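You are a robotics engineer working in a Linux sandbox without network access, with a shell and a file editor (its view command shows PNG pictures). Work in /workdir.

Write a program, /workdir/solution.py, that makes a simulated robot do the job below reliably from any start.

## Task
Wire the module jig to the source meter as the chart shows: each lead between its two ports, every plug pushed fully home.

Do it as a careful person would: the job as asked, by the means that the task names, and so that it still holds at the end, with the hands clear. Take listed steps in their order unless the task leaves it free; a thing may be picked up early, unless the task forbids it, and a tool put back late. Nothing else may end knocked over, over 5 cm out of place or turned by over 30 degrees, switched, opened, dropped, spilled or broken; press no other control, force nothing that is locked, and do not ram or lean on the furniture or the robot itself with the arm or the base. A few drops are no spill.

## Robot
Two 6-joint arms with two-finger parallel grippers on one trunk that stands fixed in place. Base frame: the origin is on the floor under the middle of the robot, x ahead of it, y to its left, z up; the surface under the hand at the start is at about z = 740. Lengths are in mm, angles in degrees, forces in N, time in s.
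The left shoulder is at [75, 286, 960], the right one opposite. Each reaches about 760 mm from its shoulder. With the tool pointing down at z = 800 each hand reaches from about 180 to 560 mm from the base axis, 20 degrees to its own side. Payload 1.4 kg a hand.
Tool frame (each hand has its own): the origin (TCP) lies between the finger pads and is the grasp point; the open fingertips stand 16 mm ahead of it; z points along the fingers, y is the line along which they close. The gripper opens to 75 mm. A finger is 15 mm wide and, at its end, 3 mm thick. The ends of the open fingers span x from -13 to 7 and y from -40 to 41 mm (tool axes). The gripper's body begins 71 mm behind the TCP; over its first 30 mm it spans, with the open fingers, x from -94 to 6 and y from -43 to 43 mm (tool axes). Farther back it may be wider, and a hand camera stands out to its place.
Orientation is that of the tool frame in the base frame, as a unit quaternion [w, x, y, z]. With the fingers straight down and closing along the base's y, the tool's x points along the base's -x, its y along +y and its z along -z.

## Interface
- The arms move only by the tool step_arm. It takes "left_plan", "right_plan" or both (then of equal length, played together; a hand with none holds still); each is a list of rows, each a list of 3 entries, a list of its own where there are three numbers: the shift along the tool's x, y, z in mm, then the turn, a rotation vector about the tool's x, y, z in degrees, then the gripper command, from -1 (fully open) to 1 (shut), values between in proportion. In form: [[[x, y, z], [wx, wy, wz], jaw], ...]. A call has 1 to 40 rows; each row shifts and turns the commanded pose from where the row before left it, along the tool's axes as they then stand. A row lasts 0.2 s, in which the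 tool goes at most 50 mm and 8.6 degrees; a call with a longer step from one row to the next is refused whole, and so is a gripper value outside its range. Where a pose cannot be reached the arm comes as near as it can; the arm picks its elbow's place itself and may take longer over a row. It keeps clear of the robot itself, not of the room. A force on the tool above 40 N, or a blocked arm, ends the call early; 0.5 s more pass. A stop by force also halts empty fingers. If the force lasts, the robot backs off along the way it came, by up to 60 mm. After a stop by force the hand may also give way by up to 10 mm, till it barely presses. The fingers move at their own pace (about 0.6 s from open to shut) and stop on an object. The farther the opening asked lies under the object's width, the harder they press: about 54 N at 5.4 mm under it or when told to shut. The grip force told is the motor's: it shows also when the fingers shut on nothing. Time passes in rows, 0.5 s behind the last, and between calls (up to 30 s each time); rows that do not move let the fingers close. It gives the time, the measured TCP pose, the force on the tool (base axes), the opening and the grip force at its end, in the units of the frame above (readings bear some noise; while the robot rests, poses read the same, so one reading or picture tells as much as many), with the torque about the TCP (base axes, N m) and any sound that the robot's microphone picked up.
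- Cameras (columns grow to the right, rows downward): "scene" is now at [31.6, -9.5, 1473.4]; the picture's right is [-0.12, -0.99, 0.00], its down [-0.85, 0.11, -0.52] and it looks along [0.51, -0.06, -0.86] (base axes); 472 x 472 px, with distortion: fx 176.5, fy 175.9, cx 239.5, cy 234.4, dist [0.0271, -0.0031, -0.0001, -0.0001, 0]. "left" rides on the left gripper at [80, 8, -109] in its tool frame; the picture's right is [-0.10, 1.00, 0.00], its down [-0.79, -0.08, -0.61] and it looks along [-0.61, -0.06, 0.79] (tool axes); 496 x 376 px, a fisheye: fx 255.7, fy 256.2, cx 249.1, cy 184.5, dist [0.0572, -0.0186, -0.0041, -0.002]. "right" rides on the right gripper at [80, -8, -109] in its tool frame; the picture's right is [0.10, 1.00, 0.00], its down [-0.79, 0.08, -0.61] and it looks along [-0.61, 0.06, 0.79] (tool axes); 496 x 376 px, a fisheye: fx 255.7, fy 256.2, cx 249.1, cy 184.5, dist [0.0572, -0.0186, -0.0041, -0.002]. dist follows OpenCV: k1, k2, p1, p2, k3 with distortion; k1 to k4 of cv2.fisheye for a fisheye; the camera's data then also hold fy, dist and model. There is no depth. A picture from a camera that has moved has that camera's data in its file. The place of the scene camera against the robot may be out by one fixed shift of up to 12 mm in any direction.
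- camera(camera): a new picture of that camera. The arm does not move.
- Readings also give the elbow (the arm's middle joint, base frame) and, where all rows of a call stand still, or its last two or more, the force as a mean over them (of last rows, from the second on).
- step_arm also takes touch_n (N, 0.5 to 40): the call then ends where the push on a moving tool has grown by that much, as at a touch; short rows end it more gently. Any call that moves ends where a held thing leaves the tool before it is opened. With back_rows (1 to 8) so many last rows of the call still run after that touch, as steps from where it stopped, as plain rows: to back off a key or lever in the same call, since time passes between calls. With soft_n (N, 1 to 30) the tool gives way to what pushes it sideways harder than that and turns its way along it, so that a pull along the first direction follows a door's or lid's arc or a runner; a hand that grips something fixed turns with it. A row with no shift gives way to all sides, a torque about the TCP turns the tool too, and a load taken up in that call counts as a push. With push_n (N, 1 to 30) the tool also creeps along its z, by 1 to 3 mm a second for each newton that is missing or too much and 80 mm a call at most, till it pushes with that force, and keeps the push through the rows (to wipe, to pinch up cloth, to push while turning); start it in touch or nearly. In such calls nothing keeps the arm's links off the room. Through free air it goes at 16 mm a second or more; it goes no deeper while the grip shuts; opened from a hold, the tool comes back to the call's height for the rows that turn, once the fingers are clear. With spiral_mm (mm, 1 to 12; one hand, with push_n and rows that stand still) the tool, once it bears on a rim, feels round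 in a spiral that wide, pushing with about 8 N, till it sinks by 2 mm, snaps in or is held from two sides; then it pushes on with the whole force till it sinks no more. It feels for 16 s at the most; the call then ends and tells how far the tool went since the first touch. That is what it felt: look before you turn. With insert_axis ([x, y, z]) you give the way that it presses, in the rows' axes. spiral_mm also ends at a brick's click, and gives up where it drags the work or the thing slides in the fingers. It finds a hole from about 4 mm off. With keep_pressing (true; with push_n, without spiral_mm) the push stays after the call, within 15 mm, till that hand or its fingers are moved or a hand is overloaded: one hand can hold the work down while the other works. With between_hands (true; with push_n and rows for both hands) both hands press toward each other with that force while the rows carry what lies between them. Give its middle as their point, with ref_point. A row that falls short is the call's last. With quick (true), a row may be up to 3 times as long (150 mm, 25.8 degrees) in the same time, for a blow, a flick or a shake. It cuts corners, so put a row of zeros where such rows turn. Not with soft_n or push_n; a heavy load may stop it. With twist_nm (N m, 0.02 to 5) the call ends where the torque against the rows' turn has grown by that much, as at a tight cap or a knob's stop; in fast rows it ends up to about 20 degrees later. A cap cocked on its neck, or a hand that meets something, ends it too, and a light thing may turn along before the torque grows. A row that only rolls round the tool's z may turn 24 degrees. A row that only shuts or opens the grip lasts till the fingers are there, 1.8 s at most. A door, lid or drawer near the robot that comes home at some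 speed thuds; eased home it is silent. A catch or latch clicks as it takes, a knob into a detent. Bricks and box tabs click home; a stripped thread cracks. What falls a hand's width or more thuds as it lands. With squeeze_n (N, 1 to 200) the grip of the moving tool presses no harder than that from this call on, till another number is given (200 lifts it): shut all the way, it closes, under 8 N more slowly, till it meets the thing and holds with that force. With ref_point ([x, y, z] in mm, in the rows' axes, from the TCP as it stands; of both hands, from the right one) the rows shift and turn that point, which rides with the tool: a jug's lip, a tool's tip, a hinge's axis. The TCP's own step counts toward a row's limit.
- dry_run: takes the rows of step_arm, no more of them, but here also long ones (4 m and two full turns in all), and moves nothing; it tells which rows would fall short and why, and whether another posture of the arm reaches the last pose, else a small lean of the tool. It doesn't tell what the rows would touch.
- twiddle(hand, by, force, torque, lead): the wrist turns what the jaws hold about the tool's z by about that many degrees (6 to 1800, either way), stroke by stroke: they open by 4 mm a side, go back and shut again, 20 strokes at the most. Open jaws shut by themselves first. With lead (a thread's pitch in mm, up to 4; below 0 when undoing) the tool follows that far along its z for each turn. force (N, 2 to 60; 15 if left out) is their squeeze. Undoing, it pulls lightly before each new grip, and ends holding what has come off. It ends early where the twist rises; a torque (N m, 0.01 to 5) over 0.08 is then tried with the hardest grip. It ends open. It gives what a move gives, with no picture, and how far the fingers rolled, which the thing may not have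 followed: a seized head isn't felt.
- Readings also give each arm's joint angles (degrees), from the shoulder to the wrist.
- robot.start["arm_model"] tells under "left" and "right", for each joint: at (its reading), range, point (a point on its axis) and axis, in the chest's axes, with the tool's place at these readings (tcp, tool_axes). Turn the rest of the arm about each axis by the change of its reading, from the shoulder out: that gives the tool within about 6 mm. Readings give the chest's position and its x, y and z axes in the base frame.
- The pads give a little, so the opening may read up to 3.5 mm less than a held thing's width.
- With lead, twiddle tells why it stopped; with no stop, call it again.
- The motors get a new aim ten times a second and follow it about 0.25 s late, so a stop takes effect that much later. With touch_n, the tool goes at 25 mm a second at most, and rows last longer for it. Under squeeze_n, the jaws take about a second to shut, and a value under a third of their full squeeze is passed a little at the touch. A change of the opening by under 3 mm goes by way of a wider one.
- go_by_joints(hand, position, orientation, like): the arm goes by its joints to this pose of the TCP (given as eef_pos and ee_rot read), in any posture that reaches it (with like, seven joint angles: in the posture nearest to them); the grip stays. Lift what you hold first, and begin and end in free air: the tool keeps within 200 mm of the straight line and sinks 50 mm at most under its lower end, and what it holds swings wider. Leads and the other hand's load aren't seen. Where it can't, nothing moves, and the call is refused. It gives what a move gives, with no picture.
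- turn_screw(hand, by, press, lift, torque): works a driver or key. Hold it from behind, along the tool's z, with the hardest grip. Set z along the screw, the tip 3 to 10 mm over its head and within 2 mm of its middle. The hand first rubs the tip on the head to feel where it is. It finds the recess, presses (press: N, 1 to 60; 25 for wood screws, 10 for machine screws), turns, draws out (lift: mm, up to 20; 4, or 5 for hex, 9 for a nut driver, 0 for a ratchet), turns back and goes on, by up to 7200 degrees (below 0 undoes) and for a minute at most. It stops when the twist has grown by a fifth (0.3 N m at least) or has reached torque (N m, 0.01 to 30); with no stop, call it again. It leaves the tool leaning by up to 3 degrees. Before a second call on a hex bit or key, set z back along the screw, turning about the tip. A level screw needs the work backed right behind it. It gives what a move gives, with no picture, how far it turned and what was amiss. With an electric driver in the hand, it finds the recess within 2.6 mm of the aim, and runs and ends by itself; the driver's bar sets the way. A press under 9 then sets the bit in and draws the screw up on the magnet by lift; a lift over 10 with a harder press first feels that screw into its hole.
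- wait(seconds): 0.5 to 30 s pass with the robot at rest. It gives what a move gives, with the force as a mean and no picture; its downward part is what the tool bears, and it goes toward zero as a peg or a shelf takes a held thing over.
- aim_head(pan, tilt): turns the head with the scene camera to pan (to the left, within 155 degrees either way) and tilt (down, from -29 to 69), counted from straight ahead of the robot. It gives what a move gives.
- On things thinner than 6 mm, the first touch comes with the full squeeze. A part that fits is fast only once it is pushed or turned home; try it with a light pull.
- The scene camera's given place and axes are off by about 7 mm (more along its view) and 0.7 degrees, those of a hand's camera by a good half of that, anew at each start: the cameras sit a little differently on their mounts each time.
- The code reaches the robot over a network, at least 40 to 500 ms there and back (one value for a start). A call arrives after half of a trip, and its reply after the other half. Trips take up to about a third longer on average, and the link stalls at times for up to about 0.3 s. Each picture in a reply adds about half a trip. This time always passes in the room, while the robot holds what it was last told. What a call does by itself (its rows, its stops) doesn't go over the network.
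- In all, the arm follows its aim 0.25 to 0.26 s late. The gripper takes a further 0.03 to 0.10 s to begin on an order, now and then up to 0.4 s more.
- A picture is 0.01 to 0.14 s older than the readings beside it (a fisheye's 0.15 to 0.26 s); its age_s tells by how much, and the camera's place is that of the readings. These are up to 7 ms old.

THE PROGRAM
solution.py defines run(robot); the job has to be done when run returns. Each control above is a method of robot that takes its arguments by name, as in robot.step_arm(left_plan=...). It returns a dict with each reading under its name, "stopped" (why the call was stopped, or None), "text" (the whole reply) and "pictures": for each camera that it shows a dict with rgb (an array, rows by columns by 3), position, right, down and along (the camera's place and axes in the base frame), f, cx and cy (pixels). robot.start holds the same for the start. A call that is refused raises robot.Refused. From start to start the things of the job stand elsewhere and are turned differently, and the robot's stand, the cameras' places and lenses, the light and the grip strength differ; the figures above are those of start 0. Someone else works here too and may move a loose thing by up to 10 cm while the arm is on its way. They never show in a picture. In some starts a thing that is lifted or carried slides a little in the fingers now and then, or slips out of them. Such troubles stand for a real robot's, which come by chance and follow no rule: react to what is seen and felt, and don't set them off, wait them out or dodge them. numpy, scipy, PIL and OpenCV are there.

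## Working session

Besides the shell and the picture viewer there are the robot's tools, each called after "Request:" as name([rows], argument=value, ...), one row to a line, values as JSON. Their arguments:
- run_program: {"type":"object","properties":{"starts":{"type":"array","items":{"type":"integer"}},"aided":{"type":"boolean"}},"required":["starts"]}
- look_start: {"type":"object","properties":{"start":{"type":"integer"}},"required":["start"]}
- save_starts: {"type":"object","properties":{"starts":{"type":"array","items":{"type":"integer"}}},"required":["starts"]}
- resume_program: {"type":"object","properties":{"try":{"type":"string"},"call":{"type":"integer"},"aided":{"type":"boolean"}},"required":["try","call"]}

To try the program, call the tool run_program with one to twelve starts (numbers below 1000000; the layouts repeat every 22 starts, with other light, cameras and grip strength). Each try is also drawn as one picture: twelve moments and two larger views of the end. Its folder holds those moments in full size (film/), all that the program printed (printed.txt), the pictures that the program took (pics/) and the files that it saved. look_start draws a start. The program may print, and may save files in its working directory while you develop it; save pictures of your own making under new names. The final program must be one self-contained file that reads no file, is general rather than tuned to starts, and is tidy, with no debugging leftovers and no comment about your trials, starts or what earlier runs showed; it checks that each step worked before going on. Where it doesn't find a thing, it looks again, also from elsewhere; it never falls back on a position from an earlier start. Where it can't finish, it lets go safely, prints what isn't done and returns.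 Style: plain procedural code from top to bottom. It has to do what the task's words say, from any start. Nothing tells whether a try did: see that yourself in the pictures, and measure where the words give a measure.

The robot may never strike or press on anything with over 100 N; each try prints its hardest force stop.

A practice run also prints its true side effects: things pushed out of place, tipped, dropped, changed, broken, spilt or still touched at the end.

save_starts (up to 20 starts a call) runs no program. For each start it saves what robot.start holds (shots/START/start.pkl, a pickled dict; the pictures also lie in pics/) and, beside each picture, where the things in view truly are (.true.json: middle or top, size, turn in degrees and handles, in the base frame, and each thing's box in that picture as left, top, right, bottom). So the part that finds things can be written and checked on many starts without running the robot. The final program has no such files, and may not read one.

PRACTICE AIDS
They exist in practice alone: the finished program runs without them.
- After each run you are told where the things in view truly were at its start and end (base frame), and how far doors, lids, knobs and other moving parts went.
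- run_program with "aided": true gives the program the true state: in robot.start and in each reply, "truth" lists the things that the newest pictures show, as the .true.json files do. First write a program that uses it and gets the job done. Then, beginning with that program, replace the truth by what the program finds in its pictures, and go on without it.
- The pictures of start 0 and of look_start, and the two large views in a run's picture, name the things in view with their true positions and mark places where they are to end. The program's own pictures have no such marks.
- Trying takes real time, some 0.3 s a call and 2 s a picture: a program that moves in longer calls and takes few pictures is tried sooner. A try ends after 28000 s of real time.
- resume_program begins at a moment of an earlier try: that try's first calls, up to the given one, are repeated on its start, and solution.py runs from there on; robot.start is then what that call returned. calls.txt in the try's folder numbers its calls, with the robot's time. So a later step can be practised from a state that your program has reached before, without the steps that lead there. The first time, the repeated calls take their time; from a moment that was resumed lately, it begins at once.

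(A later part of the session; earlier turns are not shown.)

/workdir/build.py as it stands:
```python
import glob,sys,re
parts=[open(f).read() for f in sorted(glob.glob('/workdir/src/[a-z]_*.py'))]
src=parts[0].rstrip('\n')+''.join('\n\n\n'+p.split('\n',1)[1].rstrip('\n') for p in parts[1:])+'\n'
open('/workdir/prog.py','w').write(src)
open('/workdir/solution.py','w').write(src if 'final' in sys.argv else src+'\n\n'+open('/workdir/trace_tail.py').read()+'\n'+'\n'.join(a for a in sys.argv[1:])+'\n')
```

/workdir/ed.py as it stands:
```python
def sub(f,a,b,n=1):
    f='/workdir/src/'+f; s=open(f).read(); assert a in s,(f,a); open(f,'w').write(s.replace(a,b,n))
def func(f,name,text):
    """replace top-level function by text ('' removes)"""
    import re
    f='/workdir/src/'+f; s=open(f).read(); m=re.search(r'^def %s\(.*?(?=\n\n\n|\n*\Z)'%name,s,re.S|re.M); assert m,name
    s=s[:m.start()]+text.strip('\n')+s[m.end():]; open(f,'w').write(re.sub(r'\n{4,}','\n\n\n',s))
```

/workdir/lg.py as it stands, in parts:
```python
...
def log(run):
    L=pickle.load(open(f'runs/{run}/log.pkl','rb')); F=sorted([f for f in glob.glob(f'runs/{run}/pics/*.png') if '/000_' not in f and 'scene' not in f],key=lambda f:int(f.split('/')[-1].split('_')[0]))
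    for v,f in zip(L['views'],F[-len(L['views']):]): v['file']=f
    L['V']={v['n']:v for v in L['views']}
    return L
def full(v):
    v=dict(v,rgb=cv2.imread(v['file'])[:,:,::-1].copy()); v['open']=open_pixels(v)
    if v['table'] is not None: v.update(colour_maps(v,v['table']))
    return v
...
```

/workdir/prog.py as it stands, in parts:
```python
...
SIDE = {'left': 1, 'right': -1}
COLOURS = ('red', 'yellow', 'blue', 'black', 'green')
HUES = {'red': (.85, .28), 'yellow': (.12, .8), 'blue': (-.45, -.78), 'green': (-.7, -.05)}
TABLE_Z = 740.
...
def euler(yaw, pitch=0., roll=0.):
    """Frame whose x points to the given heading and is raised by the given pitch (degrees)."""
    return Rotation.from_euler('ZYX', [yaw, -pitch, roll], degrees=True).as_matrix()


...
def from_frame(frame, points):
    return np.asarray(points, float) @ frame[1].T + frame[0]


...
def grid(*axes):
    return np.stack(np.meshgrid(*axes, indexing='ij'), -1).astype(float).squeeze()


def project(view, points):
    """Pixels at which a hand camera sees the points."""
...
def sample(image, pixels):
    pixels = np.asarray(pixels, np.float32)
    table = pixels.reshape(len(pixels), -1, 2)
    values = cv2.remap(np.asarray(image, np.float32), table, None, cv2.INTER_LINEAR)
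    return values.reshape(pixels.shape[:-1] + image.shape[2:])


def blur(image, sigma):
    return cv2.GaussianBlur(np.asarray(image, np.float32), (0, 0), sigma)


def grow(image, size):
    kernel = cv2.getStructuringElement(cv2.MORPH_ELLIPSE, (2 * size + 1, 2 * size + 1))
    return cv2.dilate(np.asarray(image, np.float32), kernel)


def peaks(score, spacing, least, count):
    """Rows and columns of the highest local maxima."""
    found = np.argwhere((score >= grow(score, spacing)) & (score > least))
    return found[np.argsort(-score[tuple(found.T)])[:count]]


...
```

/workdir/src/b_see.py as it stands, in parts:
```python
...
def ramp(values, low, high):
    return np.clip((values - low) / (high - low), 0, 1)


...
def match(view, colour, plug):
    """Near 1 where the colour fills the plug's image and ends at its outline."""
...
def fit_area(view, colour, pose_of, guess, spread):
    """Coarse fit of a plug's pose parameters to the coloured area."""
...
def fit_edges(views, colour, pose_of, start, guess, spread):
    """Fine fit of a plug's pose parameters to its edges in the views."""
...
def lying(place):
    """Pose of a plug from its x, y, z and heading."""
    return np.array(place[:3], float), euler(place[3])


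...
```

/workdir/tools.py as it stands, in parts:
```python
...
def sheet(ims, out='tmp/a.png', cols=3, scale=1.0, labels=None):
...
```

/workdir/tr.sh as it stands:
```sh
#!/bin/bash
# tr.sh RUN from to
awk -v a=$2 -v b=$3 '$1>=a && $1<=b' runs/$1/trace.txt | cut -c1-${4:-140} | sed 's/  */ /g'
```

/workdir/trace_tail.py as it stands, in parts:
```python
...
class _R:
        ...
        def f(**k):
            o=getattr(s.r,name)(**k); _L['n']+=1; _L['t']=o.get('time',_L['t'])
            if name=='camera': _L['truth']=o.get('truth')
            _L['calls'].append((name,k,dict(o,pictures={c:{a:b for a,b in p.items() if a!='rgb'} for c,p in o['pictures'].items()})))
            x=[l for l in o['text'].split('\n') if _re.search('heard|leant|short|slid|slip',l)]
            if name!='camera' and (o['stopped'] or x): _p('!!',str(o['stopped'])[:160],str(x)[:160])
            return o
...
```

```bash
cd /workdir && cat lg.py | head -50; ./tr.sh 018_start15 0 70
```

```text
import pickle,glob,sys
from prog import *
from tools import sheet
np.set_printoptions(precision=1,suppress=True,linewidth=220)
def log(run):
    L=pickle.load(open(f'runs/{run}/log.pkl','rb')); F=sorted([f for f in glob.glob(f'runs/{run}/pics/*.png') if '/000_' not in f and 'scene' not in f],key=lambda f:int(f.split('/')[-1].split('_')[0]))
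    for v,f in zip(L['views'],F[-len(L['views']):]): v['file']=f
    L['V']={v['n']:v for v in L['views']}
    return L
def full(v):
    v=dict(v,rgb=cv2.imread(v['file'])[:,:,::-1].copy()); v['open']=open_pixels(v)
    if v['table'] is not None: v.update(colour_maps(v,v['table']))
    return v
def outline(im,v,plug,col=(255,0,255),k=1):
    for s in PLUG_SOLIDS:
        cv2.polylines(im,[cv2.convexHull(np.round(((project(v,from_frame(plug,s))+.5)*k-.5)*16).astype(np.int32))],True,col,1,cv2.LINE_AA,4)
def crop(v,plugs=(),k=2,box=(150,270,190,310)):
    im=cv2.resize(v['rgb'],None,fx=k,fy=k,interpolation=cv2.INTER_CUBIC)
    for P,c in zip(plugs,[(255,0,255),(0,255,255)]*9): outline(im,v,P,c,k=k)
    return im[::-1,::-1][int(box[0]*k):int(box[1]*k),int(box[2]*k):int(box[3]*k)]
def hand_crop(v,P=(),k=3):
    c=project(v,from_frame(v['tool'],FINGERTIP)); r,q=int(375-c[1]),int(495-c[0])
    return crop(v,P,k,(r-50,r+25,q-22,q+22))
def true_plug(L,v,near):
    P=[t for t in v['truth'] or [] if t['name'].endswith('plug')]
    b=L['arms'][v['hand']]['box'][0]; s=SIDE[v['hand']]
    sh=b-[min((491,541),key=lambda x:abs(x-b[0]-8)),min(np.array([-67,-17,33])+170*s,key=lambda y:abs(y-b[1])),b[2]]
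    t=min(P,key=lambda t:np.linalg.norm(t['centre']+sh-near)); return t['name'].split()[0],t['centre']+sh,t['tilt']
if __name__=='__main__':
    L=log(sys.argv[1]); mode=sys.argv[2]; ims=[]; ns=[min(L['V'],key=lambda m:abs(m-int(n))) for n in sys.argv[3:]]
    for n in ns:
        v=full(L['V'][n]); P=[e[2] for e in L['ev'] if e[0]==n][-1:]
        ims.append(crop(v,P,2.5) if mode=='c' else crop(v,P,1,(100,376,0,496)))
    sheet(ims,cols=5 if mode=='c' else 3,labels=ns)
6 cam True [77.8 7.4 -110.7]
18 cal 6 [-0.0 -0.1 -0.0 -0.0 -0.7 3.1] [540.2 146.7 795.7] -0.79 [2.3 1.2 1.0 1.8 0.4 1.0]
20 cal 7 [-0.0 0.1 -0.2 0.0 -0.8 3.2] [540.3 146.0 795.7] -0.67 [2.1 1.4 1.2 1.8 0.6 1.0 1.0]
26 cam True [86.9 -10.6 -114.4]
38 cal 6 [0.0 0.1 0.1 1.6 1.6 -0.1] [534.6 -193.4 795.9] -1.05 [2.2 0.4 1.0 0.6 0.9 0.8]
40 cal 7 [0.0 0.0 0.2 1.6 1.6 -0.2] [534.3 -193.3 795.8] -0.90 [2.4 0.5 0.8 0.5 1.0 0.6 0.8]
42 read_meter -> {0 1 2 3 4}
44 digits ([1.0 0.0 3.0 4.0 3.0] [87.2 87.0 86.0 88.3 48.8])
46 digits ([0.0 0.0 3.0 0.0 3.0] [83.7 86.4 82.9 47.1 48.5])
48 digits ([1.0 0.0 3.0 4.0 3.0] [84.3 85.7 83.2 84.0 48.6])
50 digits ([0.0 0.0 0.0 0.0 3.0] [84.5 77.1 74.3 42.7 38.2])
52 digits ([1.0 0.0 3.0 0.0 3.0] [87.0 88.4 86.0 49.0 43.4])
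54 digits ([3.0 3.0 3.0 3.0 3.0] [33.7 30.6 38.2 20.0 28.8])
54 read_chart -> None
```

```bash
cd /workdir && cat > t27.py <<'E'
from lg import *
L=log('018_start15')
ims=[]
for n in (44,46,48,50,52,54):
    v=full(L['V'][n]); ims.append(v['rgb'][::-1,::-1])
sheet(ims,cols=3)
E
python t27.py
```

```text
(no output)
```

View /workdir/tmp/a.png

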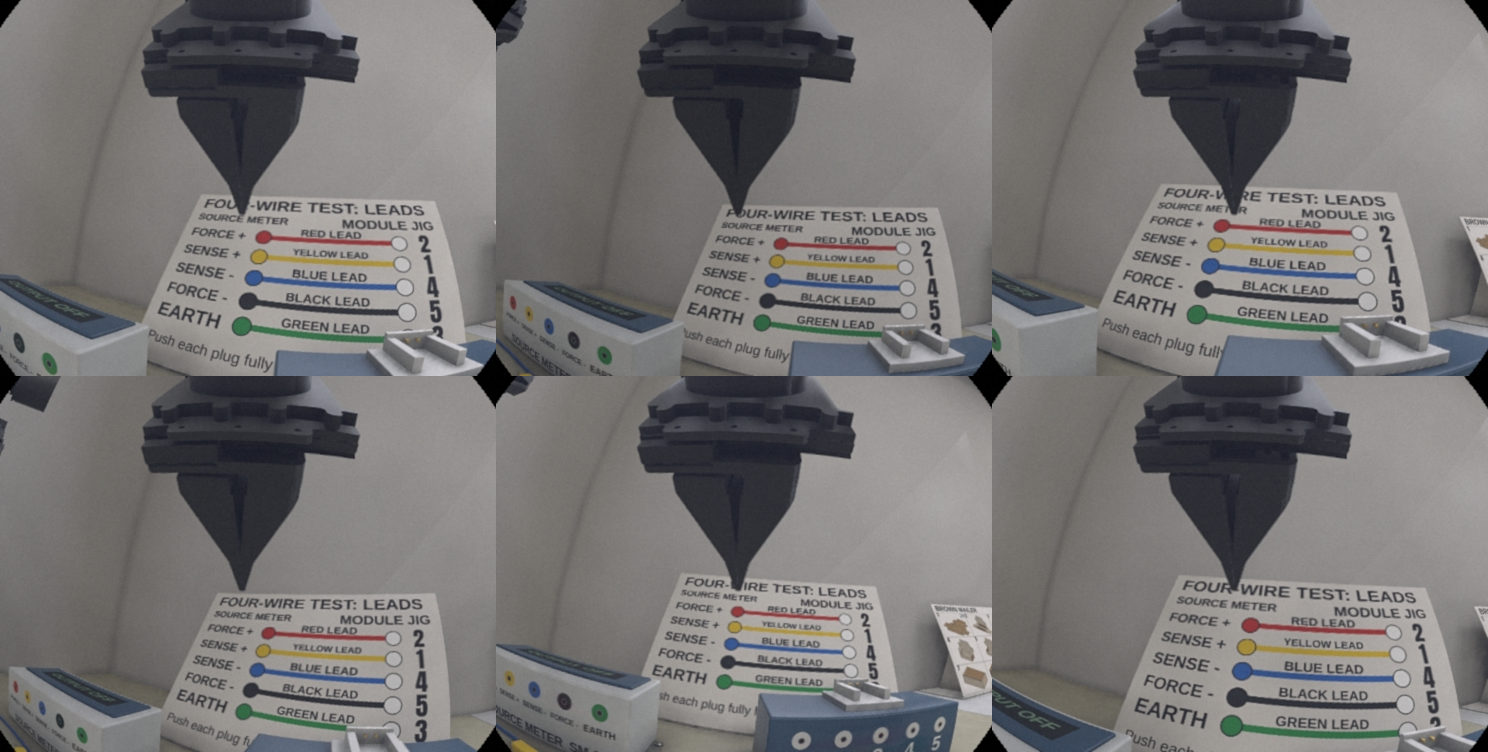

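```bash
cd /workdir && cat t23.py | head -30; python t23.py
```

```text
from lay import *
import pickle,os
for s in range(20):
    L=layout(s); F=sorted(glob.glob(f'runs/01[3-9]_start{s}/log.pkl'))
    if not F: print(s); continue
    A=pickle.load(open(F[-1],'rb'))['arms']; b=(A['left']['box'][0]+A['right']['box'][0])/2
    fx=min((491,541),key=lambda x:abs(x-b[0])); my=min((-67,-17,33),key=lambda y:abs(y-b[1]))
    o=[]
    for c in ('red','yellow','blue','black','green'):
        p=sorted([t['centre'] for t in L if t['name']==c+' plug'],key=lambda p:-p[1])
        o.append((2*fx-p[0][0]-p[-1][0],'%s %3d,%3d|%3d,%3d'%(c[:3],fx-p[0][0],p[0][1]-my-170,fx-p[-1][0],my-170-p[-1][1])))
    print('%2d'%s,fx,my,'  '.join(x for _,x in sorted(o)))
 0 541 -67 gre  23,212| 45,-32  blu  37,118|100, 58  red  43, -1| 94,179  yel 182,170|209, -2  bla 217, 72|188, 91
 1 491 33 blu  61,149| 85, 30  bla 112, 49| 99,128  red 129, 27|132,153  gre 144,155|152, 25  yel 204,106|220, 74
 2 541 -17 red  56,149| 59, 31  blu  65, 68| 70,112  gre 148,194|149,-14  bla 163, -1|160,181  yel 222,129|216, 51
 3 491 -17 bla  53, 97| 93, 82  blu  90,214|101,-41  gre  42,233|153,-68  red 132, 13|111,166  yel 209, 90|210, 90
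 4 541 -17 red  44, 76| 31,104  bla  73,178| 51,  2  blu  82, 70| 96,110  gre 189,173|147,  5  yel 205, 84|216, 96
 5 541 -17 blu 109,190| 43,-14  red 119,  8|129,172  gre 153,115|138, 65  bla 185, 50|193,129  yel 195,147|199, 33
 6 491 -67 red  42,  8| 76,171  blu 138,182| 51,-20  gre  64, 97|139, 75  bla 162,  0|161,180  yel 208, 79|220,101
 7 491 33 red  38, 21| 54,159  blu  71,137| 59, 43  gre 107,150|128, 29  bla 170,  1|150,178  yel 220,128|211, 52
 8 491 -67 red  40,136| 40, 43  blu  70,107| 80, 73  gre 135,109|143, 64  bla 166, 20|126,139  yel 195,168|207, 12
 9 541 33 red  64, 23| 83,156  blu 104,145|102, 35  gre 137, 72|154,100  bla 165, -6|136,173  yel 209, 90|212, 90
10 491 -67 blu  31,176|113,-10  gre 118, 87| 54, 88  red 126,-14| 55,188  bla 165, 14|111,163  yel 200,161|205, 19
11 491 -67 red  54, 79| 43,101  yel  85,214| 56,-34  blu 106, 77|101,103  gre 154,101|153, 79  bla 188, 22|193,158
12 541 33 red  65,-30| 18,208  blu  86,107| 97, 63  gre 134,143| 54, 31  bla 186, 91|192, 88  yel 215,224|202,-44
13 491 33 red  49,-18| -1,195  blu  90,100| 60, 79  gre  44,209|145,-40  bla 178, 53|192,127  yel 180,173|209,  6
14 541 -67 gre  43, 70| 30,110  blu  16,184| 78, -7  red 113,  6| 94,173  bla 173, 65|173,115  yel 207, 60|202,120
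15 541 -17 blu  17,217| 35,-37  gre  61, 64| 69,115  yel  44,-25|104,201  red 117, 65|117,115  bla 177, 38|183,142
16 541 -67 red  30, 91| 59, 88  blu  73, 88| 93, 91  yel 143,200| 34,-50  gre 106, 81|154, 95  bla 221, 48|219,132
17 491 -17 red  44, 21|122,154  blu 106,132| 89, 29  gre  68,174|143,  0  bla 173, 65|173,115  yel 212, 66|209,114
18
19 541 -17 gre  40, 87| 47, 93  red 116,-16| 16,185  bla  66,-37| 83,216  yel 135,208| 21,-42  blu 104, 88| 93, 91
```

```bash
cd /workdir && cp -r src src_v3 && cat t25.py
```

```text
import pickle,numpy as np
np.set_printoptions(precision=1,suppress=True,linewidth=200)
D=pickle.load(open('tmp/hand3.pkl','rb'))
E=np.array([h0-h for *_,h0,h,R in D]); print(len(D),'old',np.median(E,0),(abs(E[:,0]-1)>5).sum(),(abs(E[:,3]+.5)>4.5).sum())
for wm in (0,.5,1,2):
  for wp in (0,.01,.02,.03):
    for wx in (0,.01):
      E=[]
      for run,n,c,h0,h,R in D:
        s=R[:,6]+wm*R[:,7]-wp*np.minimum(abs(R[:,5]-h0[3]),6)-wx*abs(R[:,2]-h0[0]); E.append(R[s.argmax(),2:6]-h)
      E=np.array(E); print((wm,wp,wx),(abs(E[:,0]-1)>5).sum(),(abs(E[:,3]+1)>4.5).sum(),end=' | ')
  print()
for run,n,c,h0,h,R in D:
    s=R[:,6]+1*R[:,7]-.02*np.minimum(abs(R[:,5]-h0[3]),6); e=R[s.argmax(),2:6]-h
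    if abs(e[0]-1)>5 or abs(e[3]+1)>4.5 or abs(h0[0]-h[0]-1)>5 or abs(h0[3]-h[3])>4.5: print(run,n,c,(h0-h)[[0,3]],e[[0,3]],(R[s.argmax(),6:]*100).round())
```

```bash
cd /workdir && cat > e4.py <<'E'
from ed import *
func('b_see.py','find_plugs','''
def tailed(view, colour, plug):
    """Near 1 where the colour goes on behind a plug, as its cable does, and not where its pin is; near -1 the other way round."""
    spots = from_frame(plug, grid([-38, -35, -32, -29, -26, 26, 29, 32, 35, 38], [-2, 0, 2], [-1]))
    seen = sample(ramp(view[colour], .2, .45), project(view, spots)).max(1)
    return seen[:5].mean() - seen[5:].mean()


def find_plugs(view, colour, xs, ys, likely_yaw=None):
    """Plugs of one colour that lie within a stretch of the table, as (match, place), the best first."""
    def merit(place):
        expected = 0 if likely_yaw is None else np.cos(np.radians(place[3] - likely_yaw))
        return match(view, colour, lying(place)) + .1 * tailed(view, colour, lying(place)) + .06 * expected

    ground = grid(np.arange(*xs, 2.), np.arange(*ys, 2.), [TABLE_Z + 7])
    thick = blur(sample(ramp(view[colour], .22, .5) * view['open'], project(view, ground)), 2.5)
    found = []
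    for cell in peaks(thick, 9, .5, 5):
        spot = ground[tuple(cell)]
        yaw = max(range(0, 360, 20), key=lambda a: match(view, colour, lying((*spot, a))))
        places = [fit_area(view, colour, lying, (*spot, a), (30, 30, .2, 90)) for a in (yaw, yaw + 180)]
        place = max((fit_edges([view], colour, lying, p, p, (10, 10, .2, 30)) for p in places), key=merit)
        found.append((match(view, colour, lying(place)), place))
    return sorted(found, key=lambda f: -f[0])


def find_cable(view, colour, xs, ys):
    """Places within a stretch of the table where a cable of that colour lies with bare table on both sides."""
    ground = grid(np.arange(*xs, 1.), np.arange(*ys, 1.), [TABLE_Z + 2])
    own, bare = (sample(image * view['open'], project(view, ground)) for image in (ramp(view[colour], .1, .4), view['bare']))
    yaws, scores = np.arange(0, 180, 10), []
    for yaw in yaws:
        along, across, _ = abs(grid(np.arange(-20, 21), np.arange(-20, 21), [0]) @ euler(yaw)).transpose(2, 0, 1)
        line, flanks = (along < 16) * ramp(across, 2, 1), (along < 12) * ramp(abs(across - 9), 4, 3)
        scores.append(cv2.filter2D(own, -1, line / line.sum() - flanks / flanks.sum())
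                      * cv2.filter2D(bare, -1, flanks / flanks.sum()))
    best, turns = np.max(scores, 0), np.argmax(scores, 0)
    return [np.r_[ground[row, column], yaws[turns[row, column]]] for row, column in peaks(blur(best, .7), 6, .55, 80)]
''')
E
python e4.py && python build.py && cat > t28.py <<'E'
from lg import *
import re
ims=[]
for run,k in (('018_start4',0),('018_start4',-1),('018_start8',-1),('018_start11',-2),('018_start13',10),('018_start16',-1)):
    L=log(run); ns=[int(l.split()[0]) for l in open(f'runs/{run}/trace.txt') if ' survey ' in l]
    n=ns[k]; n=n if k!=-2 else n-2
    v=full(L['V'][n]); arm=L['arms'][v['hand']]; x,y=arm['box'][0][:2]; side=SIDE[v['hand']]
    im=v['rgb'].copy()
    for c in COLOURS:
        for p in find_cable(v,c,x+np.array([-245,-10]),sorted([y-200*side,y+300*side])):
            a,b=project(v,from_frame(lying(p),[[0,-6,0],[0,6,0]])); cv2.line(im,tuple(a.round().astype(int)),tuple(b.round().astype(int)),{'red':(255,0,0),'yellow':(255,255,0),'blue':(0,0,255),'green':(0,255,0),'black':(255,255,255)}[c],1)
    ims.append(im[::-1,::-1])
sheet(ims,cols=3)
E
time python t28.py
```

```text
real	0m7.087s
user	0m7.082s
sys	0m0.172s
```

View /workdir/tmp/a.png

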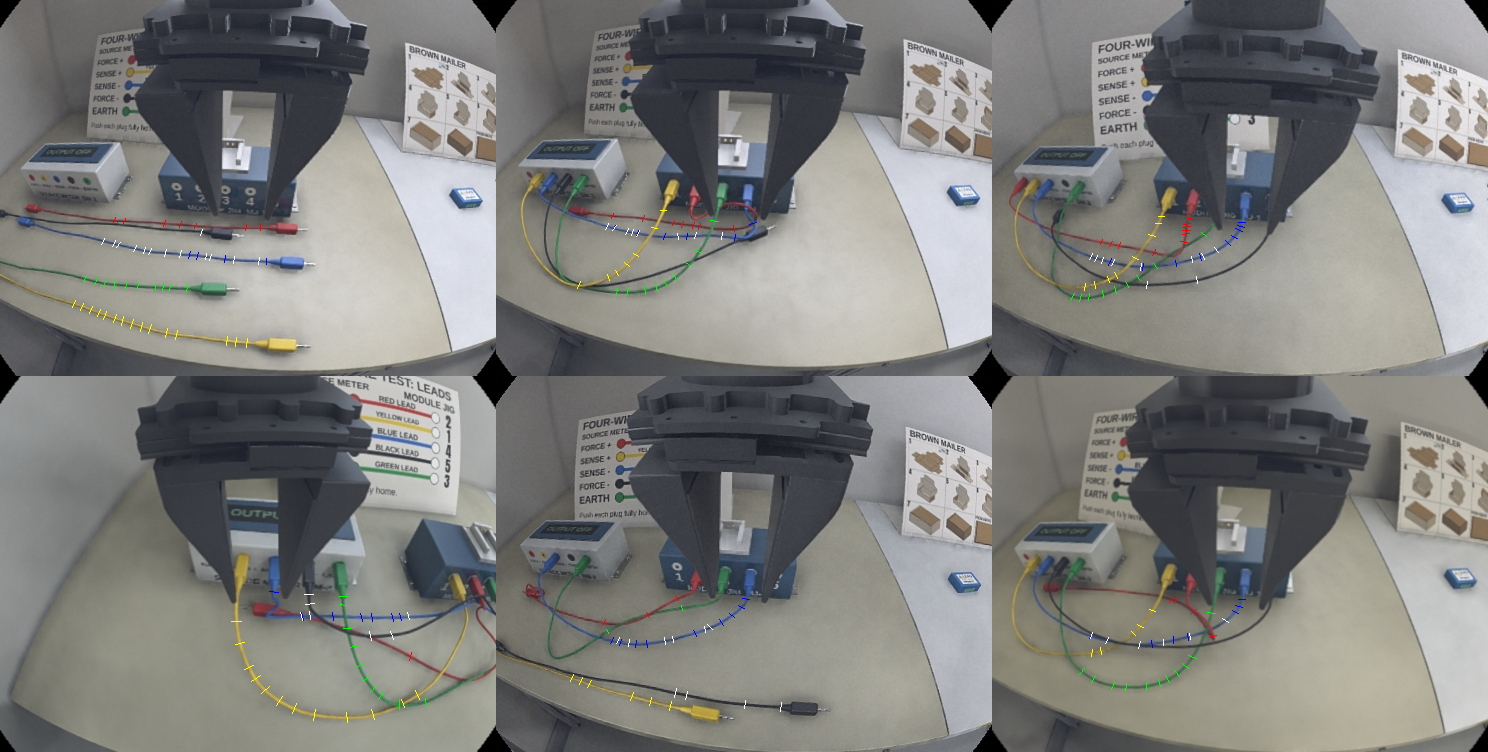

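```bash
cd /workdir && cat > e4.py <<'E'
from ed import *
sub('b_see.py','''    own, bare = (sample(image * view['open'], project(view, ground)) for image in (ramp(view[colour], .1, .4), view['bare']))
''','''    dark = ramp(-view['logs'].max(2), .05, .3) * ramp(grow(sum(view[c] for c in HUES), 1), .3, .15)
    own = dark if colour == 'black' else ramp(view[colour], .1, .35)
    own, bare = (sample(image * view['open'], project(view, ground)) for image in (own, view['bare']))
''')
E
python e4.py && python build.py && python t28.py
```

```text
(no output)
```

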